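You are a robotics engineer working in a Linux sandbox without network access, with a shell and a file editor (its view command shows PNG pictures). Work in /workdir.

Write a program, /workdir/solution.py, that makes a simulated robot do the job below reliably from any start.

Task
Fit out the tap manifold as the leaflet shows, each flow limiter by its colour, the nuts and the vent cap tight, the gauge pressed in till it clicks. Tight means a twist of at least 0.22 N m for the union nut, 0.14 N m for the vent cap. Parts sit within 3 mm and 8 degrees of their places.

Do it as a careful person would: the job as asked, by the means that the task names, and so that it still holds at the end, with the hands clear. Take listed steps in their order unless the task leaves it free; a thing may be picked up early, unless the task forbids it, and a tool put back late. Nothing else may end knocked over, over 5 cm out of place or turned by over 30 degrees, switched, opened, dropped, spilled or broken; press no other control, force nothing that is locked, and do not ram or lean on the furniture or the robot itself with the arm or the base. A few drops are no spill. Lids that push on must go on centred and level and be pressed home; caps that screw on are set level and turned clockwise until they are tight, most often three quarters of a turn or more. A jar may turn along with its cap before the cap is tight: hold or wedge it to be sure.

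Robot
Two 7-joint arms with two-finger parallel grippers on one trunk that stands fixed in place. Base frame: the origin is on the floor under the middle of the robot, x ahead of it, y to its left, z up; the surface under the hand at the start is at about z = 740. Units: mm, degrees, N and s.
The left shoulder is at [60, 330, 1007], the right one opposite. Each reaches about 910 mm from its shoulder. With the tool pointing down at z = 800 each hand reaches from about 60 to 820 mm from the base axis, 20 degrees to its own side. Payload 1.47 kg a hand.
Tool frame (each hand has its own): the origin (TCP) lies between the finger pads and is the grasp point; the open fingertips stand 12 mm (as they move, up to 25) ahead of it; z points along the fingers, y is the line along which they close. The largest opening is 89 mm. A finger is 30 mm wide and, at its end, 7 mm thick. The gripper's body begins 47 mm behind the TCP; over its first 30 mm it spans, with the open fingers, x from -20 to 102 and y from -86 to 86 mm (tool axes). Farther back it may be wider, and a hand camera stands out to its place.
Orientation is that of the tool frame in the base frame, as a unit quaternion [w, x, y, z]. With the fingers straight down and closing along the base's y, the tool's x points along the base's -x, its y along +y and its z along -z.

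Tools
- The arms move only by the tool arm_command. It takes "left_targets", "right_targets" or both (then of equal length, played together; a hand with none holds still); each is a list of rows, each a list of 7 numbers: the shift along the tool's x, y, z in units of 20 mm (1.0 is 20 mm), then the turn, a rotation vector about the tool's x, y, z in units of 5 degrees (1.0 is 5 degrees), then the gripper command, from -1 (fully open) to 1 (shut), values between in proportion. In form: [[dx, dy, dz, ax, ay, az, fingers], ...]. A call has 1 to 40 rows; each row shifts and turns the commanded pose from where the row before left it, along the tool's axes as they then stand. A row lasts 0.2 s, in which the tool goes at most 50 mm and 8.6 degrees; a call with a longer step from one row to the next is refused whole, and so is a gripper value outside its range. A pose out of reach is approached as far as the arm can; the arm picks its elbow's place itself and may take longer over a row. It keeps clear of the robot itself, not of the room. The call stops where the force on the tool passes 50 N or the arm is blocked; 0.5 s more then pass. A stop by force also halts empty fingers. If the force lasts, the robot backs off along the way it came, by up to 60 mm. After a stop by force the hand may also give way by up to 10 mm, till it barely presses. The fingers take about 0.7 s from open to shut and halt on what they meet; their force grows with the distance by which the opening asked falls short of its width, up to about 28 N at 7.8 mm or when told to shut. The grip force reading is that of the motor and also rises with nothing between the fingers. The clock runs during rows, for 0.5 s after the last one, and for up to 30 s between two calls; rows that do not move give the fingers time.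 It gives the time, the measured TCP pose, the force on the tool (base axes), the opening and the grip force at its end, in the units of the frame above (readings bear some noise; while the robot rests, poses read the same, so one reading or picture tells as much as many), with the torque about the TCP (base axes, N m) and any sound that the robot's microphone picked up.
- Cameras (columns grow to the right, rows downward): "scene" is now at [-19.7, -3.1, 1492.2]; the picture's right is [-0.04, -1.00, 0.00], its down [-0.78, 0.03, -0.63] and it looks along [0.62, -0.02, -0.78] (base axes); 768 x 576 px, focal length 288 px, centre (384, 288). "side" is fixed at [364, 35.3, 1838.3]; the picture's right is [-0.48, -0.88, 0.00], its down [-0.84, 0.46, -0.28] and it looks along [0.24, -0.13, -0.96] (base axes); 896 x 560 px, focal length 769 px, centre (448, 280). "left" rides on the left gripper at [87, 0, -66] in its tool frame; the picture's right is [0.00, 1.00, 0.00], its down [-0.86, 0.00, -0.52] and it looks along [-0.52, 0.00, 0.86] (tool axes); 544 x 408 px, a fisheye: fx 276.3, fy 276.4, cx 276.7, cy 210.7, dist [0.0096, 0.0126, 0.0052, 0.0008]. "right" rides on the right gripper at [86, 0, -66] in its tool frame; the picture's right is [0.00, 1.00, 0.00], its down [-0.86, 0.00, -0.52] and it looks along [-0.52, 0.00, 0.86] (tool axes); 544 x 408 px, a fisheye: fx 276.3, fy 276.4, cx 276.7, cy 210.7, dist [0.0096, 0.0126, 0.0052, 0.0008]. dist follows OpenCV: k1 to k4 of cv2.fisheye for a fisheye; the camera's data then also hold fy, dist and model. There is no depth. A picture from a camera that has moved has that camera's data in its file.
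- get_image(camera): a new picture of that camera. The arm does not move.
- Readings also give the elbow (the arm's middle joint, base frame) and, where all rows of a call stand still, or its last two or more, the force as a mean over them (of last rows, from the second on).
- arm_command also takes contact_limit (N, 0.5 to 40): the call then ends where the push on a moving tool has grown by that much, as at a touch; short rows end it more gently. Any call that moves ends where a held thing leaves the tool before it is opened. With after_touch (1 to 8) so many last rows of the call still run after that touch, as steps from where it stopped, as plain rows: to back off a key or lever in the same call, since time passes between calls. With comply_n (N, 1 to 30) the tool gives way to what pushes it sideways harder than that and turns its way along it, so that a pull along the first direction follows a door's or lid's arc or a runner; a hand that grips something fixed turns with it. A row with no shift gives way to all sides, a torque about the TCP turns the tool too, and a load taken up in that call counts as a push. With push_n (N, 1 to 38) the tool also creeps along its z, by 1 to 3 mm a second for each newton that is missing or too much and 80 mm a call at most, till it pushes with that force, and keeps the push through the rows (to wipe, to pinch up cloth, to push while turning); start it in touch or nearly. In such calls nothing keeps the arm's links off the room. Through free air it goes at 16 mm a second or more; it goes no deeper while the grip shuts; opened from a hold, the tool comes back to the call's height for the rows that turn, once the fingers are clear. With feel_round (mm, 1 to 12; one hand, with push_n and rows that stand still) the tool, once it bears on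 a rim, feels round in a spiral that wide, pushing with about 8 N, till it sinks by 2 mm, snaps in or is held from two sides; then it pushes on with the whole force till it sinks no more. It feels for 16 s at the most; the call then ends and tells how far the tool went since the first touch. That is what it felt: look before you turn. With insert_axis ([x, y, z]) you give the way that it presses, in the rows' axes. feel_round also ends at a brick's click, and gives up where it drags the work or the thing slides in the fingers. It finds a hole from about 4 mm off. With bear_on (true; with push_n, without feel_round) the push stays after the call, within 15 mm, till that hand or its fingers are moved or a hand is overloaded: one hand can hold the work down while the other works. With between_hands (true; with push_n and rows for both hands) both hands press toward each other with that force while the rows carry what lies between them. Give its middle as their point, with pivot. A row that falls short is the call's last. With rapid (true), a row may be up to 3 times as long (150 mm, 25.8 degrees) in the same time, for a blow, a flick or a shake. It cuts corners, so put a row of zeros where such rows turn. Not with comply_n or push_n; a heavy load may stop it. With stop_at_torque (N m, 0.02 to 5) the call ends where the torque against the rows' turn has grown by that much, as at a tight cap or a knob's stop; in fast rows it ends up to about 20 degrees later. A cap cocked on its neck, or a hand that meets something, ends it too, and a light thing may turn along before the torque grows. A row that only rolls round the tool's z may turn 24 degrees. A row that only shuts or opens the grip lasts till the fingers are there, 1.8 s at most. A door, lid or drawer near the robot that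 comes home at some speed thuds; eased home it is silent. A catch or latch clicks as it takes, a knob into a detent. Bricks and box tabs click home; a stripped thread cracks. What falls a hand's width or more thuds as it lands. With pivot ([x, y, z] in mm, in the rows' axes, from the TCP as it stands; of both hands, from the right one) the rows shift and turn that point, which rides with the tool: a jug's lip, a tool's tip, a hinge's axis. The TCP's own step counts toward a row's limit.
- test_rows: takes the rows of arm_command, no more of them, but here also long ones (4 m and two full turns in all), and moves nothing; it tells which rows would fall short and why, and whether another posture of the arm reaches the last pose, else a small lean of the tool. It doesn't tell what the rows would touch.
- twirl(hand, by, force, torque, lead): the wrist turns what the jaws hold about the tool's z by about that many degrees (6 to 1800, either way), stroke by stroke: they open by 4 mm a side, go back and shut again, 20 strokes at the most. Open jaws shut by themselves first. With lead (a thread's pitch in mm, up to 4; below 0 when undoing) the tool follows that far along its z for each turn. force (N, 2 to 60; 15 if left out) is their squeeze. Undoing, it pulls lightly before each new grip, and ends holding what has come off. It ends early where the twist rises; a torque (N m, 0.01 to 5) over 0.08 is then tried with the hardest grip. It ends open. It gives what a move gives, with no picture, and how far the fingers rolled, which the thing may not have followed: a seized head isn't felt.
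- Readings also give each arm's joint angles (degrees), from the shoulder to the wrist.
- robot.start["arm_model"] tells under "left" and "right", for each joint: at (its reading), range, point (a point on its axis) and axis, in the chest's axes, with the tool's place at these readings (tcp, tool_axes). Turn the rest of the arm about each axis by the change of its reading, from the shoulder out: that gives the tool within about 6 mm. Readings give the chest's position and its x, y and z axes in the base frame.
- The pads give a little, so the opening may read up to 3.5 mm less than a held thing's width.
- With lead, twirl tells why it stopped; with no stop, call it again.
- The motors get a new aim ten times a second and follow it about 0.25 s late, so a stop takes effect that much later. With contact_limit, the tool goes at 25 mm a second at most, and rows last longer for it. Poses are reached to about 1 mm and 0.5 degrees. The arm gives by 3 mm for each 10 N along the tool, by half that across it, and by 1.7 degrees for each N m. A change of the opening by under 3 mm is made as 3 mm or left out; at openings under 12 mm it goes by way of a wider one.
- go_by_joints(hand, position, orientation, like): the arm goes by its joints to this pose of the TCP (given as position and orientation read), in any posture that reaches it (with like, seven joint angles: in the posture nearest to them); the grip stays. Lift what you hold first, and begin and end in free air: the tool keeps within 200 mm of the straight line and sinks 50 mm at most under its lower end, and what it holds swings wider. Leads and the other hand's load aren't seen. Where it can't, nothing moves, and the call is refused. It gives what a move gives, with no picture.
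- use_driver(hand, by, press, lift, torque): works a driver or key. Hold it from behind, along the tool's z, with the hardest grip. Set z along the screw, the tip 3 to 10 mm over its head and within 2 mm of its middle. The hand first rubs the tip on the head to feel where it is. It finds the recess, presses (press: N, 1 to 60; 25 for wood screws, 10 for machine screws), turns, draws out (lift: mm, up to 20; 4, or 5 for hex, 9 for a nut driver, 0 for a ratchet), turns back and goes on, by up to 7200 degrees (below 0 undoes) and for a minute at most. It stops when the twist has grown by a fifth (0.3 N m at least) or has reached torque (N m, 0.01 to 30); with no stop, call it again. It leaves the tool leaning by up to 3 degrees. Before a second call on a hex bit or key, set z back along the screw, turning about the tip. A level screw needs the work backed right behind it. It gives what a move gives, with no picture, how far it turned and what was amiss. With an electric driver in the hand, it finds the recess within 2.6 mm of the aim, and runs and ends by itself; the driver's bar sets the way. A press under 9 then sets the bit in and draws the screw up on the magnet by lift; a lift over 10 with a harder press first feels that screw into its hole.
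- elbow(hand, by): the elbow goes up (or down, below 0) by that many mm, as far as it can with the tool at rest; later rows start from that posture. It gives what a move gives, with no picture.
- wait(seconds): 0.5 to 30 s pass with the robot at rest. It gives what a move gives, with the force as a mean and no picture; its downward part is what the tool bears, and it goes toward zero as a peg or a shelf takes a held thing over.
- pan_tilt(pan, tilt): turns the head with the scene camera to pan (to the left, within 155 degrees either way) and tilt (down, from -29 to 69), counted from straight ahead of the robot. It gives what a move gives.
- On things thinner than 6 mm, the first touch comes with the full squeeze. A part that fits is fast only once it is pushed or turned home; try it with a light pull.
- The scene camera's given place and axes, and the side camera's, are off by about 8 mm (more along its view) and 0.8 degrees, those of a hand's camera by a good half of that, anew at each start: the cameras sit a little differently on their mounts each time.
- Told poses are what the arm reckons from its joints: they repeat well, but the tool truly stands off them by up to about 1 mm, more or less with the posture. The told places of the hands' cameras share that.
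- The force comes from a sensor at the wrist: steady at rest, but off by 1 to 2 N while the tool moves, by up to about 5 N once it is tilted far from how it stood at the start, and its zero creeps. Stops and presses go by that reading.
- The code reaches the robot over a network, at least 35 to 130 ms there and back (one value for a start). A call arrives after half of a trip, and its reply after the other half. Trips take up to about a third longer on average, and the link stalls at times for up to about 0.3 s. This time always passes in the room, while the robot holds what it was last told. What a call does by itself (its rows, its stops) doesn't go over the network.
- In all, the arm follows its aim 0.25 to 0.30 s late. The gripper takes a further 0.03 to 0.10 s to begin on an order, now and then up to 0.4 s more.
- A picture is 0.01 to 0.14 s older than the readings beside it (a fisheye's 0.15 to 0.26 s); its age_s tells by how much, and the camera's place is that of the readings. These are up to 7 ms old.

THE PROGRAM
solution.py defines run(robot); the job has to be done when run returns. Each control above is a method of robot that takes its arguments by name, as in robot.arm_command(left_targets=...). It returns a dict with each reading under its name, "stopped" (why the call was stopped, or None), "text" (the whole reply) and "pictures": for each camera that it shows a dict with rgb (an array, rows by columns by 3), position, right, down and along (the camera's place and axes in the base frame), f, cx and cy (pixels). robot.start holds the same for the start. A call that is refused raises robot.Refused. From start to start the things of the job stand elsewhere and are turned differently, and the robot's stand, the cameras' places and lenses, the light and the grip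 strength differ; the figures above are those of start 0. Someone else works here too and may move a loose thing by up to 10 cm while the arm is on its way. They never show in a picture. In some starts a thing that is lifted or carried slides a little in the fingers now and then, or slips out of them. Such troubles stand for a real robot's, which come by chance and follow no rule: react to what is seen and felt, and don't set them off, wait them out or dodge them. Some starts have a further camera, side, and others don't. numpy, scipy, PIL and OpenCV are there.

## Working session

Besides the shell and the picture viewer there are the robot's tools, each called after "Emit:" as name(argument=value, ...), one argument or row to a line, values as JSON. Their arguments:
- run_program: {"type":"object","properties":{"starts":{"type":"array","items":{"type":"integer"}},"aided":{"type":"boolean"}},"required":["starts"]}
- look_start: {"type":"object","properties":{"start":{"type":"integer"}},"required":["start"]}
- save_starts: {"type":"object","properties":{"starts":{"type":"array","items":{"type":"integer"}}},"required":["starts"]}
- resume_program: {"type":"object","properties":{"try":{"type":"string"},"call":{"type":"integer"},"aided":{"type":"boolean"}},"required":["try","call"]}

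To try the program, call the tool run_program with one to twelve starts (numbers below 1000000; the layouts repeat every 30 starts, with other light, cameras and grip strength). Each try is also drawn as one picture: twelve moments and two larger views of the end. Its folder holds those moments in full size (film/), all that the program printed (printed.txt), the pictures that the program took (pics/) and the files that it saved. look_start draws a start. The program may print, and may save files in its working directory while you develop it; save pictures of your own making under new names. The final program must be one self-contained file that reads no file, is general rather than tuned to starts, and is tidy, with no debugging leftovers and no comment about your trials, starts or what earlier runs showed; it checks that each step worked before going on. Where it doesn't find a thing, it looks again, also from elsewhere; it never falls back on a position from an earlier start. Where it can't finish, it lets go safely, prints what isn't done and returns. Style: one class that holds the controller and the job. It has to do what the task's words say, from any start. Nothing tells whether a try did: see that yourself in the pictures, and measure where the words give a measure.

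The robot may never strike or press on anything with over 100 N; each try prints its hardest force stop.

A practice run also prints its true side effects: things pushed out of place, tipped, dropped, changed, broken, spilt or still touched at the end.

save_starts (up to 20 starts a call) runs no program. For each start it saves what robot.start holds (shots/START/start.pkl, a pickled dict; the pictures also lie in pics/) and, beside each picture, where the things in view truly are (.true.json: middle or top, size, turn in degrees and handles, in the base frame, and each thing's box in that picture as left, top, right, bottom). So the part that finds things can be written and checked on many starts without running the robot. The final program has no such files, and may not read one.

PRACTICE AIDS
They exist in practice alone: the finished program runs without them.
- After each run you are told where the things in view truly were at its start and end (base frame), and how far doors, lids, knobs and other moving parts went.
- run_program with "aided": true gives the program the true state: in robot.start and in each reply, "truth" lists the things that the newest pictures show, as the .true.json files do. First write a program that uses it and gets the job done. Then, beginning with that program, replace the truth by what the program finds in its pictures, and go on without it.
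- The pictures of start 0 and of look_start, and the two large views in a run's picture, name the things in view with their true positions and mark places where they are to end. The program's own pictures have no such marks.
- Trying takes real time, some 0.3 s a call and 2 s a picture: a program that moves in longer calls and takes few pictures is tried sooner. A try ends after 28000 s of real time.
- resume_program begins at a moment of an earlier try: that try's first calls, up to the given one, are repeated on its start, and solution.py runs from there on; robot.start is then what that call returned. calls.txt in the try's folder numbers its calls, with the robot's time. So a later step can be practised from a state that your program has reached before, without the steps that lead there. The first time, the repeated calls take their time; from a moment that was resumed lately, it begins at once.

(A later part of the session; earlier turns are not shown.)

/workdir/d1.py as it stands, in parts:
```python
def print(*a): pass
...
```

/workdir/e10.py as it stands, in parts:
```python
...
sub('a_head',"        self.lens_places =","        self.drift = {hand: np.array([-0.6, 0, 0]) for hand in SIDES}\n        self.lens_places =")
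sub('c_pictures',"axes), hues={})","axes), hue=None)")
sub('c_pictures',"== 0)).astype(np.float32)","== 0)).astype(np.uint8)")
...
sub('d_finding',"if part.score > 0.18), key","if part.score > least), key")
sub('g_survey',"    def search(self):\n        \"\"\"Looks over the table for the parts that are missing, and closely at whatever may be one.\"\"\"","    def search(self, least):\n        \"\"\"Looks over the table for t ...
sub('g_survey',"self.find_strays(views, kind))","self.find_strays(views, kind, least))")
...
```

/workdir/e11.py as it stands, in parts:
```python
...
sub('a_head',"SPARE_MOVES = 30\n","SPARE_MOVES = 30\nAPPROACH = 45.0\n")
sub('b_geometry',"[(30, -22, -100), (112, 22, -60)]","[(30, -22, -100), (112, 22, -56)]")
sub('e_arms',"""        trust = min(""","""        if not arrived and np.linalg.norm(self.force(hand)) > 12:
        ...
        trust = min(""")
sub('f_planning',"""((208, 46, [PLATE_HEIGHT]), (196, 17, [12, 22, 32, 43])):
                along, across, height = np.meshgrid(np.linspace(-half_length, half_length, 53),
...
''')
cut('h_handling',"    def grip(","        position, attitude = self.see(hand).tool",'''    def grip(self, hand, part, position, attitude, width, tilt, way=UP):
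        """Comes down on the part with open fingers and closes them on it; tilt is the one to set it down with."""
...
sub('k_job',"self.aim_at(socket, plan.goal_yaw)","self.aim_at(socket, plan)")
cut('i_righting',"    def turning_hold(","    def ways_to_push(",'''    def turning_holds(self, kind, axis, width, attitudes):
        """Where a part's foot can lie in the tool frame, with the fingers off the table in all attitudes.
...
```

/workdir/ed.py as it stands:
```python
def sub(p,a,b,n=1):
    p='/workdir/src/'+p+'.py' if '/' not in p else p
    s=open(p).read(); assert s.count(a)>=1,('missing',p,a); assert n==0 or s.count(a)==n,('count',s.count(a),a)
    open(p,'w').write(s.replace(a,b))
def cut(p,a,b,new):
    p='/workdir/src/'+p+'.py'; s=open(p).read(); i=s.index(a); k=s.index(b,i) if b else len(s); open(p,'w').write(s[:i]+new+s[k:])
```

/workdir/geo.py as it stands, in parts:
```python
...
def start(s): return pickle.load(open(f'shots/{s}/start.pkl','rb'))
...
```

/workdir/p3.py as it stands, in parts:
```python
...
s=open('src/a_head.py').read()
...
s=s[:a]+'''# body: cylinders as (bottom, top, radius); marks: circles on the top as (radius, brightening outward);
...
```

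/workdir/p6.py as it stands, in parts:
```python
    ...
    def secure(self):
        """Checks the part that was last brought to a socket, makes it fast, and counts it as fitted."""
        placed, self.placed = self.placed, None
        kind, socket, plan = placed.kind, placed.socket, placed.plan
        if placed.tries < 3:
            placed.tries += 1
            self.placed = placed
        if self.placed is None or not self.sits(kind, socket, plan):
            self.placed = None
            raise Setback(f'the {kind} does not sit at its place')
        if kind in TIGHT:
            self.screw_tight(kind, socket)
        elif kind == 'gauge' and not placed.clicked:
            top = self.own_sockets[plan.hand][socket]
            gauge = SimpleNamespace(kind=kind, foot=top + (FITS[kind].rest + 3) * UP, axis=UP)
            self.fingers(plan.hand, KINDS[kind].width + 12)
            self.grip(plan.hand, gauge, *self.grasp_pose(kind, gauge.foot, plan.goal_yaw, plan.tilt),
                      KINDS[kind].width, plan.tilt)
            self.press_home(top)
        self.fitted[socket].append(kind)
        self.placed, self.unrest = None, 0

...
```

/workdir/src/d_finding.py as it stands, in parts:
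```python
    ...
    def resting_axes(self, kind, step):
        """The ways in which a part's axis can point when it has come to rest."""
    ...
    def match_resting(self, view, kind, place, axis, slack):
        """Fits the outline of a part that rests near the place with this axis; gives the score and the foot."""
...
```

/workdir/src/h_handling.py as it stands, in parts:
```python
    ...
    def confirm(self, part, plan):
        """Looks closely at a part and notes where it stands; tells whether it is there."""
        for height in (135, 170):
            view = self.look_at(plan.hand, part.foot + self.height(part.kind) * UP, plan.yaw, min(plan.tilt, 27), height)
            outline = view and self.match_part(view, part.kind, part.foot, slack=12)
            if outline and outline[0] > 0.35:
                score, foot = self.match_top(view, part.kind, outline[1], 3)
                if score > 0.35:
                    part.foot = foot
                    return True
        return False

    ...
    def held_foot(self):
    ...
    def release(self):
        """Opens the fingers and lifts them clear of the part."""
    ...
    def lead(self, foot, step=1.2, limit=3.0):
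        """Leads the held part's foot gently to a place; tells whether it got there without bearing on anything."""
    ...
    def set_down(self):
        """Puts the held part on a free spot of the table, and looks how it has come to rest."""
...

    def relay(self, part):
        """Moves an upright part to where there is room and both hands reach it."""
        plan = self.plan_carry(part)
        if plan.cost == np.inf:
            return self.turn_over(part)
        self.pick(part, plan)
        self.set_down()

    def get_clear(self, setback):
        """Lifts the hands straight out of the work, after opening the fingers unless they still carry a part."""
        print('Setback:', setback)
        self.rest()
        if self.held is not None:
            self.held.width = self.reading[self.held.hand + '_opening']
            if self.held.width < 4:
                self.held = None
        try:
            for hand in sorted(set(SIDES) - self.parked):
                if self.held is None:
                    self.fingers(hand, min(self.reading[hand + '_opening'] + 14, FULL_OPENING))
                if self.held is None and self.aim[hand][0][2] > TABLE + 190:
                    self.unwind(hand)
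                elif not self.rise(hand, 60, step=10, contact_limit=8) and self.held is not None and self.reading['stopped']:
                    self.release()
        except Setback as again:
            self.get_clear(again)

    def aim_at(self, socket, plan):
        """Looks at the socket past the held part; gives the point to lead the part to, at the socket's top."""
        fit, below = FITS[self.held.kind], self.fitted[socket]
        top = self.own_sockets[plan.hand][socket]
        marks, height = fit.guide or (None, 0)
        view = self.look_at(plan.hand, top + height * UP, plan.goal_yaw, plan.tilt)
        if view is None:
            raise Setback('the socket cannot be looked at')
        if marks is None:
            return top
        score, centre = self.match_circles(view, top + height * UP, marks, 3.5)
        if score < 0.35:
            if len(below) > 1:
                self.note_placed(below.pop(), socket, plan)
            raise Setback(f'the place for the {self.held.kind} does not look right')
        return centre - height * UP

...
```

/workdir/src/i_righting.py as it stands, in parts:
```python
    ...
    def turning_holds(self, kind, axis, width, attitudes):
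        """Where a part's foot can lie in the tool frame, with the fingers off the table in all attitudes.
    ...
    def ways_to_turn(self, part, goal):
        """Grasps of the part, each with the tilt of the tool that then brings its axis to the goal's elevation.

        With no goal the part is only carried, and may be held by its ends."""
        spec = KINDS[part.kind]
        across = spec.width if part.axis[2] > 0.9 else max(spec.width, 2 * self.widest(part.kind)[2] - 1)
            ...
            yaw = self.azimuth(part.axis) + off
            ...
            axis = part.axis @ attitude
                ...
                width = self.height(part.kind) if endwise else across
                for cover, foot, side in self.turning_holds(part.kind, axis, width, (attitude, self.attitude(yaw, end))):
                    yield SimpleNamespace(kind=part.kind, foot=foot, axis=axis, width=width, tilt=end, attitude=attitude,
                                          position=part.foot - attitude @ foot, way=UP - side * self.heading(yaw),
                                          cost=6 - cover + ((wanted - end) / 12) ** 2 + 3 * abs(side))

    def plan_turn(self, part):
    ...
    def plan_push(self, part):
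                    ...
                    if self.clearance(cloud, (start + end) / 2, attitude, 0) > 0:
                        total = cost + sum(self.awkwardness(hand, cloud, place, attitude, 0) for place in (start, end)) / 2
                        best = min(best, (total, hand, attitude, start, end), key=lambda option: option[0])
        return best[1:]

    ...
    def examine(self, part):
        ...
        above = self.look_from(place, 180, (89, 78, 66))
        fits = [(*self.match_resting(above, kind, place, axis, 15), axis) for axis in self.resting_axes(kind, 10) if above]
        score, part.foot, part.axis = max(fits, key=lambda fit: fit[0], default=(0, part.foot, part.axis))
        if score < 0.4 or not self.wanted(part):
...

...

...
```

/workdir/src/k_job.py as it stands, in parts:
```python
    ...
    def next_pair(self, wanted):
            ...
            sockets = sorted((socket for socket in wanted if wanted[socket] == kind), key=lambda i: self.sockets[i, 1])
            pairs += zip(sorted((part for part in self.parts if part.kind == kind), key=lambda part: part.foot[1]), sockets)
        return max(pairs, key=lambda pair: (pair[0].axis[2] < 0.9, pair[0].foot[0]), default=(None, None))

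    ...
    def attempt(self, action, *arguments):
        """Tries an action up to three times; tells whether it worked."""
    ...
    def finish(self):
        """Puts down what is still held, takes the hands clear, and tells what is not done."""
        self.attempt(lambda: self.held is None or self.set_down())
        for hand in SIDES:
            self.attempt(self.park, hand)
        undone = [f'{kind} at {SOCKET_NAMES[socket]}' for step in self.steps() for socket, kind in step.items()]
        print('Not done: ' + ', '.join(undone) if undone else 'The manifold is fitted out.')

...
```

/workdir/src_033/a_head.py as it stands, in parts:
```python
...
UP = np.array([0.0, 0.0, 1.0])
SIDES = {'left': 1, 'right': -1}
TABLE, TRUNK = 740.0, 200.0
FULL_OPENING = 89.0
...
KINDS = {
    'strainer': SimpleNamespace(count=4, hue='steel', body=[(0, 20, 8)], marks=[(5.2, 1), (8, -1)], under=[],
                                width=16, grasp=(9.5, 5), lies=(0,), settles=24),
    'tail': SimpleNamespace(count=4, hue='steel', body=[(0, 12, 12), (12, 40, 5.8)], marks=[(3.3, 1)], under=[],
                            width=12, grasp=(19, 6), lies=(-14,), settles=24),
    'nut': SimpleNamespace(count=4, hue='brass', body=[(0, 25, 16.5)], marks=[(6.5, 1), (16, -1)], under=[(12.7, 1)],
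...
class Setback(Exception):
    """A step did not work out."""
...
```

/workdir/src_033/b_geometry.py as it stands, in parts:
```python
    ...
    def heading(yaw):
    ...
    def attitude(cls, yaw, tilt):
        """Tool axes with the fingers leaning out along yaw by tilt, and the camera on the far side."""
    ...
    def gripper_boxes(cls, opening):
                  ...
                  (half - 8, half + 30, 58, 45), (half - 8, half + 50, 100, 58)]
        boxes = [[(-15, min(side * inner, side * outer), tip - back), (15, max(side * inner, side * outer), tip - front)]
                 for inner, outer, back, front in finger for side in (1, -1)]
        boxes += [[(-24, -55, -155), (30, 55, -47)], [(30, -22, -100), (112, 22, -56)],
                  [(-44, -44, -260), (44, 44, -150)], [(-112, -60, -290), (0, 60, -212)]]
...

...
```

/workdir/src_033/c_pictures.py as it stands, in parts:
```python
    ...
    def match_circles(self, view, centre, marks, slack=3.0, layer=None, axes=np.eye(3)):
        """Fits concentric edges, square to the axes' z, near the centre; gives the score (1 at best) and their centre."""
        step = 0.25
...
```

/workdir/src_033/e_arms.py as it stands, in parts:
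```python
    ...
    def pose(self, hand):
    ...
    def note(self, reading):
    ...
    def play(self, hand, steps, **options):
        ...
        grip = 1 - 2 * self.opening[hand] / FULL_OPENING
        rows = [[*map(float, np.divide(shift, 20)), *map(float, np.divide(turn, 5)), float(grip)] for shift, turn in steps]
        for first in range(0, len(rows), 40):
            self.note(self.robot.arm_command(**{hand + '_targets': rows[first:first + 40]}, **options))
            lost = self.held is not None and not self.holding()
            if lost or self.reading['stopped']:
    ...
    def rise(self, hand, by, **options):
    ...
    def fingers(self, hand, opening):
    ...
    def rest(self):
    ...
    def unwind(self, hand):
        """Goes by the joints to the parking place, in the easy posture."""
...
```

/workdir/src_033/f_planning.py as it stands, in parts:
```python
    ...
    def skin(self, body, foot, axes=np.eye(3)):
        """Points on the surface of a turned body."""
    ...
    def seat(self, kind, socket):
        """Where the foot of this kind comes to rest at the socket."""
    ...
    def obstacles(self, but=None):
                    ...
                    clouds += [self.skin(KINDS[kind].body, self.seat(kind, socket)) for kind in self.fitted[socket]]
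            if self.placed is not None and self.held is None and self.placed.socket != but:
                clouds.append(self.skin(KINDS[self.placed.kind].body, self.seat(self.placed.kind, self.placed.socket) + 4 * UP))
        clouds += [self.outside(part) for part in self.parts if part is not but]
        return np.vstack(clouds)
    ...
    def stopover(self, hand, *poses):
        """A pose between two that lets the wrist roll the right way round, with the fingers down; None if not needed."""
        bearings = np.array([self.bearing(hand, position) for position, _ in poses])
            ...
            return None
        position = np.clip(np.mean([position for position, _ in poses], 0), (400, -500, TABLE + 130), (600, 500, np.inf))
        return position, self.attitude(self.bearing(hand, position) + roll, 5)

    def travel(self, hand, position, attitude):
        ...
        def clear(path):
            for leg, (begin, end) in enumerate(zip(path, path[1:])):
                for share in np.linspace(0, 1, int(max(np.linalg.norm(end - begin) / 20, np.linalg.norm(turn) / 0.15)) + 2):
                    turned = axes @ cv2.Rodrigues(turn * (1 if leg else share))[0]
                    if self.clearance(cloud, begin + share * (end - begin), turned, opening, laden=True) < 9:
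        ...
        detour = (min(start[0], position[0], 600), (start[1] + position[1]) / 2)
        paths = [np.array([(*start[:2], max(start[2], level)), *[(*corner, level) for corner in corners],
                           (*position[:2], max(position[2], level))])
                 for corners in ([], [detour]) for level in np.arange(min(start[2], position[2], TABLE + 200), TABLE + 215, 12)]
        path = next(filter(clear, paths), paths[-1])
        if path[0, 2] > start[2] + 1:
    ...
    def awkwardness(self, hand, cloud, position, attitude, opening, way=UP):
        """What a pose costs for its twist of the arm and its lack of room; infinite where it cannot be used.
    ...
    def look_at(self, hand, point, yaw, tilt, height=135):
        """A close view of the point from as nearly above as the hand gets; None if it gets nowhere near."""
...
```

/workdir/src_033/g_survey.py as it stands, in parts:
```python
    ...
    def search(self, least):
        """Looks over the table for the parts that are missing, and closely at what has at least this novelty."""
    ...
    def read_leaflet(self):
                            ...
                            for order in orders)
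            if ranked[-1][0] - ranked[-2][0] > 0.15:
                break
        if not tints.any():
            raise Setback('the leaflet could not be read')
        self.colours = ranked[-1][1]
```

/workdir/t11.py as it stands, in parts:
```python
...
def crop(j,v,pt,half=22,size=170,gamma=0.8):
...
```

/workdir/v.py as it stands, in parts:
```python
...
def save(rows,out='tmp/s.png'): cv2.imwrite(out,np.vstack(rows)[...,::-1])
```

```bash
cd /workdir && python - <<'E'
from ed import *
sub('b_geometry','''        boxes = [[(-15, min(side * inner, side * outer), tip - back), (15, max(side * inner, side * outer), tip - front)]
                 for inner, outer, back, front in finger for side in (1, -1)]
''','''        boxes = [[(-15, low, tip - back), (15, high, tip - front)]
                 for inner, outer, back, front in finger for low, high in ((inner, outer), (-outer, -inner))]
''')
sub('c_pictures','''"""Fits concentric edges, square to the axes' z, near the centre; gives the score (1 at best) and their centre."""''','''"""Fits concentric edges round the axes' z near the centre; gives the score (1 at best) and their centre."""''')
sub('e_arms','''        rows = [[*map(float, np.divide(shift, 20)), *map(float, np.divide(turn, 5)), float(grip)] for shift, turn in steps]
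        for first in range(0, len(rows), 40):
            self.note(self.robot.arm_command(**{hand + '_targets': rows[first:first + 40]}, **options))
''','''        rows = [np.hstack([np.divide(shift, 20), np.divide(turn, 5), grip]).tolist() for shift, turn in steps]
        for first in range(0, len(rows), 40):
            try:
                self.note(self.robot.arm_command(**{hand + '_targets': rows[first:first + 40]}, **options))
            except self.robot.Refused as refusal:
                self.aim[hand] = self.pose(hand)
                raise Setback(f'a move was refused: {refusal}') from refusal
''')
sub('f_planning','''            if self.placed is not None and self.held is None and self.placed.socket != but:
                clouds.append(self.skin(KINDS[self.placed.kind].body, self.seat(self.placed.kind, self.placed.socket) + 4 * UP))
''','''            placed = self.placed
            if placed is not None and self.held is None and placed.socket != but:
                clouds.append(self.skin(KINDS[placed.kind].body, self.seat(placed.kind, placed.socket) + 4 * UP))
''')
sub('f_planning','''"""A pose between two that lets the wrist roll the right way round, with the fingers down; None if not needed."""''','''"""A pose between two that lets the wrist roll the right way round, fingers down; None if not needed."""''')
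sub('f_planning','''        position = np.clip(np.mean([position for position, _ in poses], 0), (400, -500, TABLE + 130), (600, 500, np.inf))
''','''        position = np.clip((poses[0][0] + poses[1][0]) / 2, (400, -500, TABLE + 130), (600, 500, np.inf))
''')
sub('f_planning','''                for share in np.linspace(0, 1, int(max(np.linalg.norm(end - begin) / 20, np.linalg.norm(turn) / 0.15)) + 2):
''','''                count = int(max(np.linalg.norm(end - begin) / 20, np.linalg.norm(turn) / 0.15)) + 2
                for share in np.linspace(0, 1, count):
''')
sub('f_planning','''        paths = [np.array([(*start[:2], max(start[2], level)), *[(*corner, level) for corner in corners],
                           (*position[:2], max(position[2], level))])
                 for corners in ([], [detour]) for level in np.arange(min(start[2], position[2], TABLE + 200), TABLE + 215, 12)]
''','''        levels = np.arange(min(start[2], position[2], TABLE + 200), TABLE + 215, 12)
        paths = [np.array([(*start[:2], max(start[2], level)), *[(*corner, level) for corner in corners],
                           (*position[:2], max(position[2], level))]) for corners in ([], [detour]) for level in levels]
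''')
sub('h_handling','''        for height in (135, 170):
            view = self.look_at(plan.hand, part.foot + self.height(part.kind) * UP, plan.yaw, min(plan.tilt, 27), height)
''','''        top = part.foot + self.height(part.kind) * UP
        for height in (135, 170):
            view = self.look_at(plan.hand, top, plan.yaw, min(plan.tilt, 27), height)
''')
cut('h_handling','''    def get_clear(self, setback):''','''    def aim_at(self''','''    def withdraw(self):
        """Lifts the hands straight out of the work, after opening the fingers unless they still carry a part."""
        self.rest()
        if self.held is not None:
            self.held.width = self.reading[self.held.hand + '_opening']
            if self.held.width < 4:
                self.held = None
        for hand in sorted(set(SIDES) - self.parked):
            if self.held is None:
                self.fingers(hand, min(self.reading[hand + '_opening'] + 14, FULL_OPENING))
            if self.held is None and self.aim[hand][0][2] > TABLE + 190:
                self.unwind(hand)
            else:
                self.rise(hand, 60, step=10, contact_limit=8)
                if self.held is not None and self.reading['stopped']:
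                    self.release()

    def get_clear(self, setback):
        """Tells of a setback and withdraws, also from one that comes while withdrawing."""
        for _ in range(4):
            print('Setback:', setback)
            try:
                return self.withdraw()
            except Setback as again:
                setback = again

''')
sub('i_righting','''                for cover, foot, side in self.turning_holds(part.kind, axis, width, (attitude, self.attitude(yaw, end))):
                    yield SimpleNamespace(kind=part.kind, foot=foot, axis=axis, width=width, tilt=end, attitude=attitude,
                                          position=part.foot - attitude @ foot, way=UP - side * self.heading(yaw),
                                          cost=6 - cover + ((wanted - end) / 12) ** 2 + 3 * abs(side))
''','''                attitudes = attitude, self.attitude(yaw, end)
                for cover, foot, side in self.turning_holds(part.kind, axis, width, attitudes):
                    yield SimpleNamespace(
                        kind=part.kind, foot=foot, axis=axis, width=width, tilt=end, attitude=attitude,
                        position=part.foot - attitude @ foot, way=UP - side * self.heading(yaw),
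                        cost=6 - cover + ((wanted - end) / 12) ** 2 + 3 * abs(side))
''')
sub('i_righting','''                        total = cost + sum(self.awkwardness(hand, cloud, place, attitude, 0) for place in (start, end)) / 2
                        best = min(best, (total, hand, attitude, start, end), key=lambda option: option[0])
''','''                        costs = [self.awkwardness(hand, cloud, place, attitude, 0) for place in (start, end)]
                        best = min(best, (cost + sum(costs) / 2, hand, attitude, start, end), key=lambda way: way[0])
''')
sub('i_righting','''        fits = [(*self.match_resting(above, kind, place, axis, 15), axis) for axis in self.resting_axes(kind, 10) if above]
''','''        axes = self.resting_axes(kind, 10) if above else []
        fits = [(*self.match_resting(above, kind, place, axis, 15), axis) for axis in axes]
''')
sub('k_job','''            pairs += zip(sorted((part for part in self.parts if part.kind == kind), key=lambda part: part.foot[1]), sockets)
''','''            parts = sorted((part for part in self.parts if part.kind == kind), key=lambda part: part.foot[1])
            pairs += zip(parts, sockets)
''')
sub('g_survey','''            if ranked[-1][0] - ranked[-2][0] > 0.15:
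                break
        if not tints.any():
            raise Setback('the leaflet could not be read')
        self.colours = ranked[-1][1]
''','''            if ranked[-1][0] - ranked[-2][0] > 0.15:
                self.colours = ranked[-1][1]
                return
        raise Setback('the leaflet could not be read')
''')
sub('k_job','''        self.attempt(lambda: self.held is None or self.set_down())
''','''        if not self.attempt(lambda: self.held is None or self.set_down()) and self.held is not None:
            self.attempt(self.let_go)
''')
sub('h_handling','''    def relay(self, part):
''','''    def let_go(self):
        """Lowers the held part where it is till it bears on something, and opens the fingers."""
        if self.held is not None:
            self.lead(np.append(self.held_foot()[:2], TABLE - 2), step=3)
            self.release()

    def relay(self, part):
''')
sub('k_job','''        if not self.attempt(lambda: self.held is None or self.set_down()) and self.held is not None:
            self.attempt(self.let_go)
''','''        if not self.attempt(lambda: self.held is None or self.set_down()):
            self.attempt(self.let_go)
''')
sub('k_job','''        for hand in SIDES:
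            self.unwind(hand)
        self.parked = set(SIDES)
''','''        for hand in SIDES:
            self.attempt(self.unwind, hand)
        self.parked = set(SIDES)
''')
E
./mk.sh && awk 'length>120 {print FILENAME": "FNR": "length": "$0}' src/[a-y]_*.py; sed -n '/def withdraw/,/def aim_at/p' src/h_handling.py | tail -5
```

```text
1749 solution.py
                return self.withdraw()
            except Setback as again:
                setback = again

    def aim_at(self, socket, plan):
```

Emit:
run_program(
  starts=[70,71,72,77,80,81,82,83],
)

```text
start 70: the program ran to its end; ended at 1406 s after 985 calls; force stops 0; side effects: none; picture: runs/036_start70/film.png
truly, at the start (base frame, mm): mesh strainer middle [617.0, 130.0, 750.0], turned -20.0 degrees; green flow limiter middle [455.0, 44.0, 748.0], turned -138.0 degrees; hose tail middle [558.0, 364.0, 760.0], turned 169.0 degrees; mesh strainer middle [568.0, 250.0, 750.0], turned 30.0 degrees; orange flow limiter middle [624.0, -258.0, 748.0], turned -115.0 degrees; hose tail middle [790.0, 35.0, 760.0], turned -3.0 degrees; mesh strainer middle [631.0, 381.0, 750.0], turned 127.0 degrees; blue flow limiter middle [407.0, 25.0, 748.0], turned 103.0 degrees; hose tail middle [793.0, 211.0, 760.0], turned -166.0 degrees; mesh strainer middle [561.0, 126.0, 750.0], turned -123.0 degrees; green flow limiter middle [421.0, -169.0, 748.0], turned -154.0 degrees; hose tail middle [492.0, 259.0, 760.0], turned -93.0 degrees; union nut middle [539.0, 73.0, 752.0], turned -147.0 degrees; union nut middle [591.0, -55.0, 752.0], turned -56.0 degrees; union nut middle [583.0, -137.0, 752.0], turned 27.0 degrees; union nut middle [709.0, -268.0, 752.0], turned -177.0 degrees
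truly, at the end (base frame, mm): mesh strainer middle [686.0, 77.0, 801.0], turned -29.0 degrees; green flow limiter middle [686.0, 209.0, 819.0], turned -111.0 degrees; hose tail middle [687.0, 209.0, 838.0], turned 157.0 degrees; mesh strainer middle [686.0, 144.0, 801.0], turned 21.0 degrees; orange flow limiter middle [685.0, 143.0, 819.0], turned -85.0 degrees; hose tail middle [686.0, 12.0, 838.0], turned -9.0 degrees; mesh strainer middle [686.0, 209.0, 801.0], turned 107.0 degrees; blue flow limiter middle [685.0, 77.0, 819.0], turned 123.0 degrees; hose tail middle [685.0, 78.0, 838.0], turned -178.0 degrees; mesh strainer middle [686.0, 11.0, 801.0], turned -140.0 degrees; green flow limiter middle [686.0, 11.0, 819.0], turned -127.0 degrees; hose tail middle [685.0, 144.0, 838.0], turned -99.0 degrees; union nut middle [686.0, 209.0, 821.0], turned -130.0 degrees; union nut middle [686.0, 143.0, 821.0], turned -47.0 degrees; union nut middle [686.0, 77.0, 821.0], turned 39.0 degrees; union nut middle [686.0, 11.0, 821.0], turned -131.0 degrees
Setback: the nut is not as it was
The manifold is fitted out.

start 71: the program ran to its end; ended at 1500 s after 986 calls; force stops 0; side effects: none; picture: runs/036_start71/film.png
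truly, at the start (base frame, mm): mesh strainer middle [673.0, 353.0, 750.0], turned -171.0 degrees; green flow limiter middle [661.0, -234.0, 748.0], turned 48.0 degrees; hose tail middle [665.0, 296.0, 760.0], turned 98.0 degrees; mesh strainer middle [557.0, 122.0, 750.0], turned 75.0 degrees; orange flow limiter middle [532.0, -239.0, 748.0], turned -124.0 degrees; hose tail middle [566.0, -38.0, 760.0], turned -155.0 degrees; mesh strainer middle [611.0, -88.0, 750.0], turned 80.0 degrees; blue flow limiter middle [544.0, -92.0, 748.0], turned -106.0 degrees; hose tail middle [503.0, 172.0, 760.0], turned -77.0 degrees; mesh strainer middle [476.0, 274.0, 750.0], turned -74.0 degrees; green flow limiter middle [481.0, -287.0, 748.0], turned 26.0 degrees; hose tail middle [625.0, -2.0, 760.0], turned -17.0 degrees; union nut middle [574.0, 23.0, 752.0], turned -88.0 degrees; union nut middle [659.0, -52.0, 752.0], turned -166.0 degrees; union nut middle [634.0, -152.0, 752.0], turned 56.0 degrees; union nut middle [778.0, -308.0, 752.0], turned -3.0 degrees
truly, at the end (base frame, mm): mesh strainer middle [736.0, 109.0, 801.0], turned 91.0 degrees; green flow limiter middle [735.0, 109.0, 819.0], turned 71.0 degrees; hose tail middle [735.0, 110.0, 838.0], turned 80.0 degrees; mesh strainer middle [736.0, -23.0, 801.0], turned 54.0 degrees; orange flow limiter middle [735.0, 43.0, 819.0], turned -98.0 degrees; hose tail middle [736.0, -89.0, 838.0], turned -168.0 degrees; mesh strainer middle [736.0, -89.0, 801.0], turned 90.0 degrees; blue flow limiter middle [735.0, -23.0, 819.0], turned -107.0 degrees; hose tail middle [735.0, 43.0, 838.0], turned -80.0 degrees; mesh strainer middle [736.0, 43.0, 801.0], turned -106.0 degrees; green flow limiter middle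 [736.0, -89.0, 819.0], turned 40.0 degrees; hose tail middle [735.0, -23.0, 838.0], turned -24.0 degrees; union nut middle [736.0, 109.0, 821.0], turned -86.0 degrees; union nut middle [736.0, 43.0, 821.0], turned -168.0 degrees; union nut middle [736.0, -23.0, 821.0], turned 17.0 degrees; union nut middle [736.0, -89.0, 821.0], turned -20.0 degrees
Setback: the tail is not as it was
The manifold is fitted out.

start 72: the program ran to its end; ended at 1517 s after 1001 calls; force stops 0; side effects: none; picture: runs/036_start72/film.png
truly, at the start (base frame, mm): mesh strainer middle [488.0, 210.0, 750.0], turned 98.0 degrees; green flow limiter middle [606.0, -53.0, 748.0], turned -115.0 degrees; hose tail middle [828.0, 175.0, 760.0], turned -131.0 degrees; mesh strainer middle [609.0, 375.0, 750.0], turned -120.0 degrees; orange flow limiter middle [503.0, -263.0, 748.0], turned -17.0 degrees; hose tail middle [500.0, 344.0, 760.0], turned 10.0 degrees; mesh strainer middle [679.0, 322.0, 750.0], turned 81.0 degrees; blue flow limiter middle [477.0, -7.0, 748.0], turned 24.0 degrees; hose tail middle [607.0, 27.0, 760.0], turned -8.0 degrees; mesh strainer middle [575.0, 285.0, 750.0], turned -19.0 degrees; green flow limiter middle [628.0, -243.0, 748.0], turned -71.0 degrees; hose tail middle [408.0, 131.0, 760.0], turned 74.0 degrees; union nut middle [557.0, 102.0, 752.0], turned 85.0 degrees; union nut middle [672.0, -62.0, 752.0], turned 83.0 degrees; union nut middle [639.0, -183.0, 752.0], turned -141.0 degrees; union nut middle [718.0, -259.0, 752.0], turned 72.0 degrees
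truly, at the end (base frame, mm): mesh strainer middle [735.0, -39.0, 801.0], turned 53.0 degrees; green flow limiter middle [735.0, 160.0, 819.0], turned -94.0 degrees; hose tail middle [736.0, 94.0, 838.0], turned -139.0 degrees; mesh strainer middle [736.0, 159.0, 801.0], turned -122.0 degrees; orange flow limiter middle [736.0, 93.0, 819.0], turned 17.0 degrees; hose tail middle [735.0, 159.0, 838.0], turned -6.0 degrees; mesh strainer middle [736.0, 93.0, 801.0], turned 55.0 degrees; blue flow limiter middle [736.0, 28.0, 819.0], turned 113.0 degrees; hose tail middle [737.0, -39.0, 838.0], turned -19.0 degrees; mesh strainer middle [736.0, 27.0, 801.0], turned -33.0 degrees; green flow limiter middle [736.0, -38.0, 819.0], turned -56.0 degrees; hose tail middle [736.0, 28.0, 838.0], turned 83.0 degrees; union nut middle [736.0, 159.0, 821.0], turned 52.0 degrees; union nut middle [736.0, 93.0, 821.0], turned 76.0 degrees; union nut middle [736.0, 27.0, 821.0], turned -128.0 degrees; union nut middle [736.0, -39.0, 821.0], turned 82.0 degrees
The manifold is fitted out.

start 77: the program ran to its end; ended at 1374 s after 900 calls; force stops 0; side effects: none; picture: runs/036_start77/film.png
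truly, at the start (base frame, mm): mesh strainer middle [525.0, 170.0, 750.0], turned 96.0 degrees; green flow limiter middle [511.0, -75.0, 748.0], turned 29.0 degrees; hose tail middle [544.0, 253.0, 760.0], turned 48.0 degrees; mesh strainer middle [615.0, 289.0, 750.0], turned -105.0 degrees; orange flow limiter middle [474.0, -321.0, 748.0], turned 116.0 degrees; hose tail middle [556.0, -52.0, 760.0], turned 55.0 degrees; mesh strainer middle [590.0, 231.0, 750.0], turned -67.0 degrees; blue flow limiter middle [622.0, -311.0, 748.0], turned -45.0 degrees; hose tail middle [806.0, 148.0, 760.0], turned 135.0 degrees; mesh strainer middle [555.0, 137.0, 750.0], turned 81.0 degrees; green flow limiter middle [441.0, -189.0, 748.0], turned 87.0 degrees; hose tail middle [443.0, -73.0, 760.0], turned -170.0 degrees; union nut middle [571.0, -166.0, 752.0], turned -82.0 degrees; union nut middle [598.0, -223.0, 752.0], turned -86.0 degrees; union nut middle [551.0, -279.0, 752.0], turned 114.0 degrees; union nut middle [669.0, -371.0, 752.0], turned 18.0 degrees
truly, at the end (base frame, mm): mesh strainer middle [686.0, -73.0, 801.0], turned 58.0 degrees; green flow limiter middle [686.0, 60.0, 819.0], turned 47.0 degrees; hose tail middle [686.0, 60.0, 838.0], turned 31.0 degrees; mesh strainer middle [686.0, 60.0, 801.0], turned -77.0 degrees; orange flow limiter middle [686.0, -7.0, 819.0], turned 142.0 degrees; hose tail middle [687.0, -73.0, 838.0], turned 52.0 degrees; mesh strainer middle [686.0, -7.0, 801.0], turned -92.0 degrees; blue flow limiter middle [687.0, -73.0, 819.0], turned -24.0 degrees; hose tail middle [685.0, -7.0, 838.0], turned 117.0 degrees; mesh strainer middle [686.0, -139.0, 801.0], turned 59.0 degrees; green flow limiter middle [686.0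, -139.0, 819.0], turned 83.0 degrees; hose tail middle [686.0, -139.0, 838.0], turned 173.0 degrees; union nut middle [686.0, 59.0, 821.0], turned -71.0 degrees; union nut middle [686.0, -7.0, 821.0], turned -121.0 degrees; union nut middle [686.0, -73.0, 821.0], turned 119.0 degrees; union nut middle [686.0, -139.0, 821.0], turned 27.0 degrees
The manifold is fitted out.

start 80: the program ran to its end; ended at 1465 s after 1028 calls; force stops 0; side effects: none; picture: runs/036_start80/film.png
truly, at the start (base frame, mm): mesh strainer middle [820.0, 246.0, 750.0], turned -82.0 degrees; green flow limiter middle [485.0, -81.0, 748.0], turned 171.0 degrees; hose tail middle [532.0, 82.0, 760.0], turned 150.0 degrees; mesh strainer middle [473.0, 346.0, 750.0], turned -147.0 degrees; orange flow limiter middle [408.0, -276.0, 748.0], turned 34.0 degrees; hose tail middle [535.0, 270.0, 760.0], turned 67.0 degrees; mesh strainer middle [566.0, -46.0, 750.0], turned 43.0 degrees; blue flow limiter middle [384.0, -51.0, 748.0], turned 39.0 degrees; hose tail middle [564.0, 218.0, 760.0], turned -47.0 degrees; mesh strainer middle [791.0, 200.0, 750.0], turned -140.0 degrees; green flow limiter middle [496.0, -269.0, 748.0], turned 63.0 degrees; hose tail middle [589.0, 123.0, 760.0], turned -113.0 degrees; union nut middle [598.0, 11.0, 752.0], turned 27.0 degrees; union nut middle [529.0, 9.0, 752.0], turned 143.0 degrees; union nut middle [534.0, -123.0, 752.0], turned -121.0 degrees; union nut middle [584.0, -208.0, 752.0], turned 101.0 degrees
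truly, at the end (base frame, mm): mesh strainer middle [686.0, 93.0, 801.0], turned -84.0 degrees; green flow limiter middle [686.0, 159.0, 819.0], turned -161.0 degrees; hose tail middle [685.0, -40.0, 838.0], turned 131.0 degrees; mesh strainer middle [686.0, 159.0, 801.0], turned 29.0 degrees; orange flow limiter middle [686.0, 93.0, 819.0], turned 73.0 degrees; hose tail middle [686.0, 159.0, 838.0], turned 61.0 degrees; mesh strainer middle [686.0, -39.0, 801.0], turned 42.0 degrees; blue flow limiter middle [686.0, 27.0, 819.0], turned 48.0 degrees; hose tail middle [685.0, 93.0, 838.0], turned -56.0 degrees; mesh strainer middle [686.0, 27.0, 801.0], turned -90.0 degrees; green flow limiter middle [686.0, -39.0, 819.0], turned 87.0 degrees; hose tail middle [686.0, 26.0, 838.0], turned -124.0 degrees; union nut middle [686.0, 159.0, 821.0], turned 56.0 degrees; union nut middle [686.0, 93.0, 821.0], turned 118.0 degrees; union nut middle [686.0, 27.0, 821.0], turned -109.0 degrees; union nut middle [686.0, -39.0, 821.0], turned 101.0 degrees
Setback: the strainer slipped in the fingers
Setback: the fingers did not get hold of the strainer
The manifold is fitted out.

start 81: the program ran to its end; ended at 1397 s after 917 calls; force stops 0; side effects: none; picture: runs/036_start81/film.png
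truly, at the start (base frame, mm): mesh strainer middle [589.0, 343.0, 750.0], turned -153.0 degrees; green flow limiter middle [530.0, -142.0, 748.0], turned 21.0 degrees; hose tail middle [643.0, 217.0, 760.0], turned -171.0 degrees; mesh strainer middle [543.0, 300.0, 750.0], turned -107.0 degrees; orange flow limiter middle [684.0, -400.0, 748.0], turned -14.0 degrees; hose tail middle [485.0, 45.0, 760.0], turned 80.0 degrees; mesh strainer middle [797.0, 95.0, 750.0], turned 20.0 degrees; blue flow limiter middle [625.0, -216.0, 748.0], turned -174.0 degrees; hose tail middle [604.0, 58.0, 760.0], turned -63.0 degrees; mesh strainer middle [485.0, -10.0, 750.0], turned 30.0 degrees; green flow limiter middle [599.0, -395.0, 748.0], turned 76.0 degrees; hose tail middle [537.0, -187.0, 760.0], turned -108.0 degrees; union nut middle [597.0, -45.0, 752.0], turned 172.0 degrees; union nut middle [589.0, -154.0, 752.0], turned -27.0 degrees; union nut middle [605.0, -294.0, 752.0], turned -83.0 degrees; union nut middle [520.0, -401.0, 752.0], turned 89.0 degrees
truly, at the end (base frame, mm): mesh strainer middle [736.0, 59.0, 801.0], turned 124.0 degrees; green flow limiter middle [736.0, 60.0, 819.0], turned 56.0 degrees; hose tail middle [736.0, 60.0, 838.0], turned 177.0 degrees; mesh strainer middle [736.0, -7.0, 801.0], turned -157.0 degrees; orange flow limiter middle [736.0, -7.0, 819.0], turned 17.0 degrees; hose tail middle [735.0, -73.0, 838.0], turned 58.0 degrees; mesh strainer middle [736.0, -72.0, 801.0], turned -18.0 degrees; blue flow limiter middle [736.0, -73.0, 819.0], turned -165.0 degrees; hose tail middle [736.0, -7.0, 838.0], turned -74.0 degrees; mesh strainer middle [736.0, -139.0, 801.0], turned 22.0 degrees; green flow limiter middle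 [736.0, -139.0, 819.0], turned 99.0 degrees; hose tail middle [736.0, -139.0, 838.0], turned -108.0 degrees; union nut middle [736.0, 59.0, 821.0], turned 176.0 degrees; union nut middle [736.0, -7.0, 821.0], turned -22.0 degrees; union nut middle [736.0, -73.0, 821.0], turned -73.0 degrees; union nut middle [736.0, -139.0, 821.0], turned 104.0 degrees
The manifold is fitted out.

start 82: the program ran to its end; ended at 1450 s after 1008 calls; force stops 0; side effects: none; picture: runs/036_start82/film.png
truly, at the start (base frame, mm): mesh strainer middle [565.0, 284.0, 750.0], turned 102.0 degrees; green flow limiter middle [538.0, -26.0, 748.0], turned -59.0 degrees; hose tail middle [554.0, 130.0, 760.0], turned -158.0 degrees; mesh strainer middle [464.0, -55.0, 750.0], turned -78.0 degrees; orange flow limiter middle [460.0, -284.0, 748.0], turned 8.0 degrees; hose tail middle [474.0, -7.0, 760.0], turned -124.0 degrees; mesh strainer middle [539.0, 248.0, 750.0], turned -177.0 degrees; blue flow limiter middle [485.0, -198.0, 748.0], turned -116.0 degrees; hose tail middle [435.0, -238.0, 760.0], turned -30.0 degrees; mesh strainer middle [596.0, 84.0, 750.0], turned -63.0 degrees; green flow limiter middle [507.0, -367.0, 748.0], turned 134.0 degrees; hose tail middle [484.0, -97.0, 760.0], turned 6.0 degrees; union nut middle [557.0, -115.0, 752.0], turned 168.0 degrees; union nut middle [573.0, -221.0, 752.0], turned -25.0 degrees; union nut middle [573.0, -282.0, 752.0], turned -91.0 degrees; union nut middle [722.0, -451.0, 752.0], turned -129.0 degrees
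truly, at the end (base frame, mm): mesh strainer middle [686.0, 9.0, 801.0], turned 52.0 degrees; green flow limiter middle [686.0, 9.0, 819.0], turned -49.0 degrees; hose tail middle [686.0, 9.0, 838.0], turned -165.0 degrees; mesh strainer middle [686.0, -189.0, 801.0], turned -91.0 degrees; hose tail middle [686.0, -57.0, 838.0], turned -114.0 degrees; mesh strainer middle [686.0, -56.0, 801.0], turned 163.0 degrees; blue flow limiter middle [686.0, -122.0, 819.0], turned -114.0 degrees; hose tail middle [685.0, -188.0, 838.0], turned -31.0 degrees; mesh strainer middle [686.0, -123.0, 801.0], turned -90.0 degrees; hose tail middle [685.0, -122.0, 838.0], turned -6.0 degrees; union nut middle [686.0, 9.0, 821.0], turned 170.0 degrees; union nut middle [686.0, -57.0, 821.0], turned -25.0 degrees; union nut middle [686.0, -123.0, 821.0], turned -101.0 degrees; union nut middle [686.0, -189.0, 821.0], turned -98.0 degrees; pressure gauge middle [686.0, 75.0, 813.0], turned 58.0 degrees; vent cap middle [686.0, -255.0, 807.0], turned 44.0 degrees
Setback: the nut slipped in the fingers
The manifold is fitted out.

start 83: the program ran to its end; ended at 1317 s after 823 calls; force stops 0; side effects: none; picture: runs/036_start83/film.png
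truly, at the start (base frame, mm): mesh strainer middle [467.0, -122.0, 750.0], turned -175.0 degrees; green flow limiter middle [408.0, -131.0, 748.0], turned 52.0 degrees; hose tail middle [598.0, 58.0, 760.0], turned -3.0 degrees; mesh strainer middle [608.0, -38.0, 750.0], turned -33.0 degrees; orange flow limiter middle [651.0, -454.0, 748.0], turned 146.0 degrees; hose tail middle [424.0, 92.0, 760.0], turned -20.0 degrees; mesh strainer middle [406.0, 287.0, 750.0], turned -105.0 degrees; blue flow limiter middle [455.0, -203.0, 748.0], turned -83.0 degrees; hose tail middle [554.0, 324.0, 760.0], turned -11.0 degrees; mesh strainer middle [546.0, -73.0, 750.0], turned 119.0 degrees; green flow limiter middle [396.0, -238.0, 748.0], turned 5.0 degrees; hose tail middle [415.0, 183.0, 760.0], turned 23.0 degrees; union nut middle [552.0, -134.0, 752.0], turned 61.0 degrees; union nut middle [575.0, -249.0, 752.0], turned -96.0 degrees; union nut middle [592.0, -330.0, 752.0], turned -7.0 degrees; union nut middle [746.0, -383.0, 752.0], turned 53.0 degrees
truly, at the end (base frame, mm): mesh strainer middle [686.0, -139.0, 801.0], turned 161.0 degrees; green flow limiter middle [686.0, 60.0, 819.0], turned 81.0 degrees; hose tail middle [686.0, -139.0, 838.0], turned -20.0 degrees; mesh strainer middle [686.0, -7.0, 801.0], turned -19.0 degrees; orange flow limiter middle [686.0, -7.0, 819.0], turned -180.0 degrees; hose tail middle [685.0, -73.0, 838.0], turned -47.0 degrees; mesh strainer middle [686.0, 59.0, 801.0], turned -163.0 degrees; blue flow limiter middle [685.0, -73.0, 819.0], turned -78.0 degrees; hose tail middle [686.0, 60.0, 838.0], turned -35.0 degrees; mesh strainer middle [686.0, -72.0, 801.0], turned 123.0 degrees; green flow limiter middle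 [686.0, -139.0, 819.0], turned 6.0 degrees; hose tail middle [686.0, -7.0, 838.0], turned 17.0 degrees; union nut middle [686.0, 59.0, 821.0], turned 71.0 degrees; union nut middle [686.0, -7.0, 821.0], turned -117.0 degrees; union nut middle [686.0, -73.0, 821.0], turned 13.0 degrees; union nut middle [686.0, -139.0, 821.0], turned 63.0 degrees
The manifold is fitted out.
```

```bash
cd /workdir && ls runs/036_start70/film | tail -4; grep -A3 "tighten" runs/036_start70/log.txt | head -8 | cut -c1-200; cat > chk.py <<'E'
import sys,glob,re
from PIL import Image
for r in sorted(glob.glob('runs/'+sys.argv[1]+'*')):
    L=open(r+'/log.txt').read().splitlines(); tw=[]
    for i,l in enumerate(L):
        m=re.search(r'tighten \w+ \[.*\] (-?[\d.]+) ([\d.]+) -> True',l)
        if m:
            t=re.search(r'T\[.*?, .*?, (-?[\d.]+)\]',L[i-1]); tw.append('%.2f'%(float(t[1])-float(m[1])))
    heard=set(re.findall(r"heard[^']*",'\n'.join(L)))
    print(r[5:],tw,[h[:60] for h in heard])
E
python chk.py 036
```

```text
08_822s.png
09_1014s.png
10_1188s.png
11_1406s.png
#552     tighten left [686.6  10.9 814.5] 0.01 0.22 -> True
#554 install {kind=nut foot=[591.2 -54.3 740. ] axis=[0. 0. 1.] score=0.73} 2
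#554   plan_carry {kind=nut foot=[591.2 -54.3 740. ] axis=[0. 0. 1.] score=0.73} 2 -> {cost=0.00 hand=left tilt=15 yaw=-35.89 goal_yaw=-16.62}
#554   pick {kind=nut foot=[591.2 -54.3 740. ] axis=[0. 0. 1.] score=0.73} {cost=0.00 hand=left tilt=15 yaw=-35.89 goal_yaw=-16.62}
--
#628     tighten left [686.4 142.9 814.5] -0.01 0.22 -> True
#630 install {kind=nut foot=[ 583.  -137.3  740. ] axis=[0. 0. 1.] score=0.80} 3
#630   plan_carry {kind=nut foot=[ 583.  -137.3  740. ] axis=[0. 0. 1.] score=0.80} 3 -> {cost=0.00 hand=left tilt=15 yaw=-41.79 goal_yaw=-21.99}
036_start70 ['0.46', '0.40', '0.39', '0.37', '0.29'] ['heard: snap']
036_start71 ['0.38', '0.44', '0.47', '0.39', '0.41'] ['heard: snap']
036_start72 ['0.39', '0.44', '0.42', '0.44', '0.29'] ['heard: snap']
036_start77 ['0.46', '0.39', '0.41', '0.42', '0.28'] ['heard: snap']
036_start80 ['0.42', '0.40', '0.36', '0.37', '0.35'] []
036_start81 ['0.36', '0.40', '0.45', '0.37', '0.29'] ['heard: snap']
036_start82 ['0.45', '0.42', '0.44', '0.52', '0.32'] []
036_start83 ['0.41', '0.35', '0.40', '0.54', '0.27'] ['heard: snap']
```

```bash
cd /workdir && for s in 80 82 81; do grep -A14 "press_home" runs/036_start$s/log.txt | cut -c1-200 | sed 's/move [a-z]* \[[^]]*\]//' | head -14; done; python - <<'E'
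from PIL import Image
import glob
ims=[Image.open(f).convert('RGB') for f in sorted(glob.glob('runs/036*/film.png'))]
W=Image.new('RGB',(1280,4*250))
for i,im in enumerate(ims):
    W.paste(im.crop((180,700,460,810)).resize((640,250),Image.LANCZOS),((i%2)*640,(i//2)*250))
W.save('tmp/s.png')
E
```

```text
#829   press_home [686.2 224.6 806.5]
#832      -> True [685.5 224.9 852.7] e[-0.2  1.   0.9] F[2.4, 0.9, 0.2] T[0.04, 0.16, 0.0] op44.9 
#833      -> True [685.9 224.5 851.6] e[0.1 0.6 1.3] F[1.8, 2.0, -0.1] T[0.07, 0.19, -0.01] op44.9 
#837      -> True [686.  224.5 846.9] e[0.1 0.3 2.5] F[0.5, 0.3, 3.4] T[0.05, 0.24, 0.0] op44.9 
#838      -> True [686.1 224.5 846.9] e[0.3 0.3 4. ] F[-0.7, 0.4, 5.2] T[0.09, 0.29, 0.0] op44.9 
#839      -> True [685.9 224.5 846.8] e[0.4 0.3 5.4] F[0.2, 0.9, 7.4] T[0.07, 0.33, -0.02] op44.9 
#840      -> True [686.  224.5 846.8] e[0.7 0.3 6.8] F[-0.4, 0.8, 8.7] T[0.11, 0.36, -0.01] op44.9 
#841      -> True [686.  224.5 846.7] e[0.9 0.2 8.1] F[-2.0, 0.9, 11.3] T[0.16, 0.39, 0.0] op44.9 
#843      -> False [686.1 224.5 847. ] e[0.  0.  0.3] F[1.2, 0.2, 1.6] T[0.01, 0.22, -0.01] op44.9 
#844      -> True [686.2 224.5 847. ] e[0.1 0.  1.8] F[1.4, -0.1, 2.8] T[0.04, 0.27, -0.01] op44.9 
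#845      -> True [686.2 224.5 846.9] e[0.1 0.1 3.2] F[-0.1, 0.0, 5.7] T[0.09, 0.28, 0.0] op44.9 
#846      -> True [686.2 224.5 846.8] e[0.3 0.2 4.5] F[-1.0, 0.2, 6.9] T[0.1, 0.3, -0.01] op44.9 
#847      -> True [686.1 224.5 846.8] e[0.5 0.2 5.9] F[-0.3, 0.4, 9.0] T[0.12, 0.28, -0.01] op44.9 
#848      -> True [686.1 224.5 846.7] e[0.7 0.2 7.3] F[-1.0, 0.6, 10.4] T[0.11, 0.31, -0.01] op44.9 
#799   press_home [685.6  75.3 806.5]
#807      -> True [684.9  75.3 847.3] e[-0.2  0.3  2.6] F[-1.0, 1.0, 3.9] T[-0.05, 0.13, -0.01] op44.5 
#808      -> True [684.9  75.3 847.2] e[-0.1  0.2  4. ] F[-2.6, 1.8, 6.3] T[-0.06, 0.16, -0.01] op44.5 
#809      -> True [684.9  75.3 847.2] e[0.2 0.  5.4] F[-3.3, 2.2, 7.8] T[-0.06, 0.21, -0.02] op44.5 
#810      -> True [684.9  75.4 847.1] e[ 0.5 -0.1  6.7] F[-2.7, 2.1, 9.6] T[-0.04, 0.2, -0.01] op44.5 
#811      -> True [684.9  75.4 847.1] e[ 0.8 -0.3  8.2] F[-3.1, 2.4, 10.8] T[-0.03, 0.25, -0.02] op44.5 
#813      -> False [684.7  75.5 847.4] e[-0.2 -0.1  0.4] F[0.1, 0.4, 1.3] T[-0.09, 0.04, -0.03] op44.5 
#814      -> True [684.9  75.4 847.3] e[-0.  -0.2  1.8] F[-0.4, 0.8, 3.4] T[-0.11, 0.04, -0.03] op44.5 
#815      -> True [685.1  75.4 847.2] e[ 0.2 -0.3  3.2] F[-1.3, 0.5, 4.8] T[-0.14, 0.07, -0.03] op44.5 
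#816      -> True [685.   75.5 847.2] e[ 0.2 -0.2  4.6] F[-0.5, 0.4, 6.3] T[-0.15, 0.08, -0.02] op44.5 
#817      -> True [685.   75.5 847.1] e[ 0.2 -0.2  5.9] F[-1.6, 0.7, 7.8] T[-0.13, 0.08, -0.02] op44.5 
#818      -> True [685.   75.5 847.1] e[ 0.4 -0.2  7.4] F[-2.8, 1.6, 10.5] T[-0.13, 0.18, -0.03] op44.5 
#819      -> True [685.1  75.5 847.1] e[ 0.8 -0.4  8.8] F[-3.6, 1.8, 11.9] T[-0.1, 0.2, -0.03] op44.5 
#821      -> False [684.6  75.6 847.3] e[-0.3  0.   0.3] F[-0.2, 0.4, 3.0] T[-0.09, 0.06, -0.01] op44.5 
#791   press_home [736.2 125.5 806.5]
#799      -> True [732.1 126.7 847.7] e[ 0.1 -0.6  2.8] F[-1.3, -0.2, 3.5] T[0.12, 0.1, 0.11] op44.5 
#800      -> True [732.1 126.7 847.6] e[ 0.2 -0.6  4.2] F[-2.6, 0.3, 5.7] T[0.12, 0.15, 0.11] op44.5 
#801      -> True [732.2 126.7 847.6] e[ 0.6 -0.8  5.6] F[-3.3, -0.2, 6.8] T[0.1, 0.18, 0.1] op44.5 
#802      -> True [731.9 126.8 847.4] e[ 0.6 -0.7  6.9] F[-3.0, -0.3, 8.3] T[0.11, 0.12, 0.11] op44.5 
#803      -> False [731.9 126.7 847.4] e[0. 0. 0.] F[-3.6, 0.1, 9.7] T[0.1, 0.17, 0.1] op44.5 
#804      -> True [732.  126.7 847.4] e[ 0.5 -0.1  1.5] F[-5.3, 0.5, 12.0] T[0.14, 0.19, 0.12] op44.5 
#805      -> True [731.9 126.7 847.3] e[ 0.9 -0.3  2.9] F[-3.9, 0.1, 12.4] T[0.13, 0.12, 0.12] op44.5 
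#806      -> True [731.9 126.7 847.3] e[ 1.3 -0.4  4.3] F[-5.2, 0.7, 14.9] T[0.13, 0.16, 0.11] op44.5 
#807      -> True [731.8 126.7 847.2] e[ 1.8 -0.6  5.6] F[-3.4, 0.3, 15.3] T[0.12, 0.1, 0.12] op44.5 
#808      -> True [731.8 126.7 847.2] e[ 2.1 -0.7  7.1] F[-5.2, 0.8, 17.8] T[0.12, 0.11, 0.12] op44.5 
#809      -> True [731.7 126.7 847.1] e[ 2.5 -0.9  8.4] F[-3.4, 0.4, 18.3] T[0.11, 0.08, 0.12] op44.5 
#810      -> True [731.7 126.7 847.1] e[ 2.9 -1.1  9.8] F[-4.0, 0.6, 19.5] T[0.12, 0.08, 0.11] op44.5 
#811      -> True [731.5 127.1 846. ] e[ 3.  -0.8 10.1] F[-4.0, 0.7, 20.8] T[0.11, 0.04, 0.13] op44.5 ['heard: snap']
```

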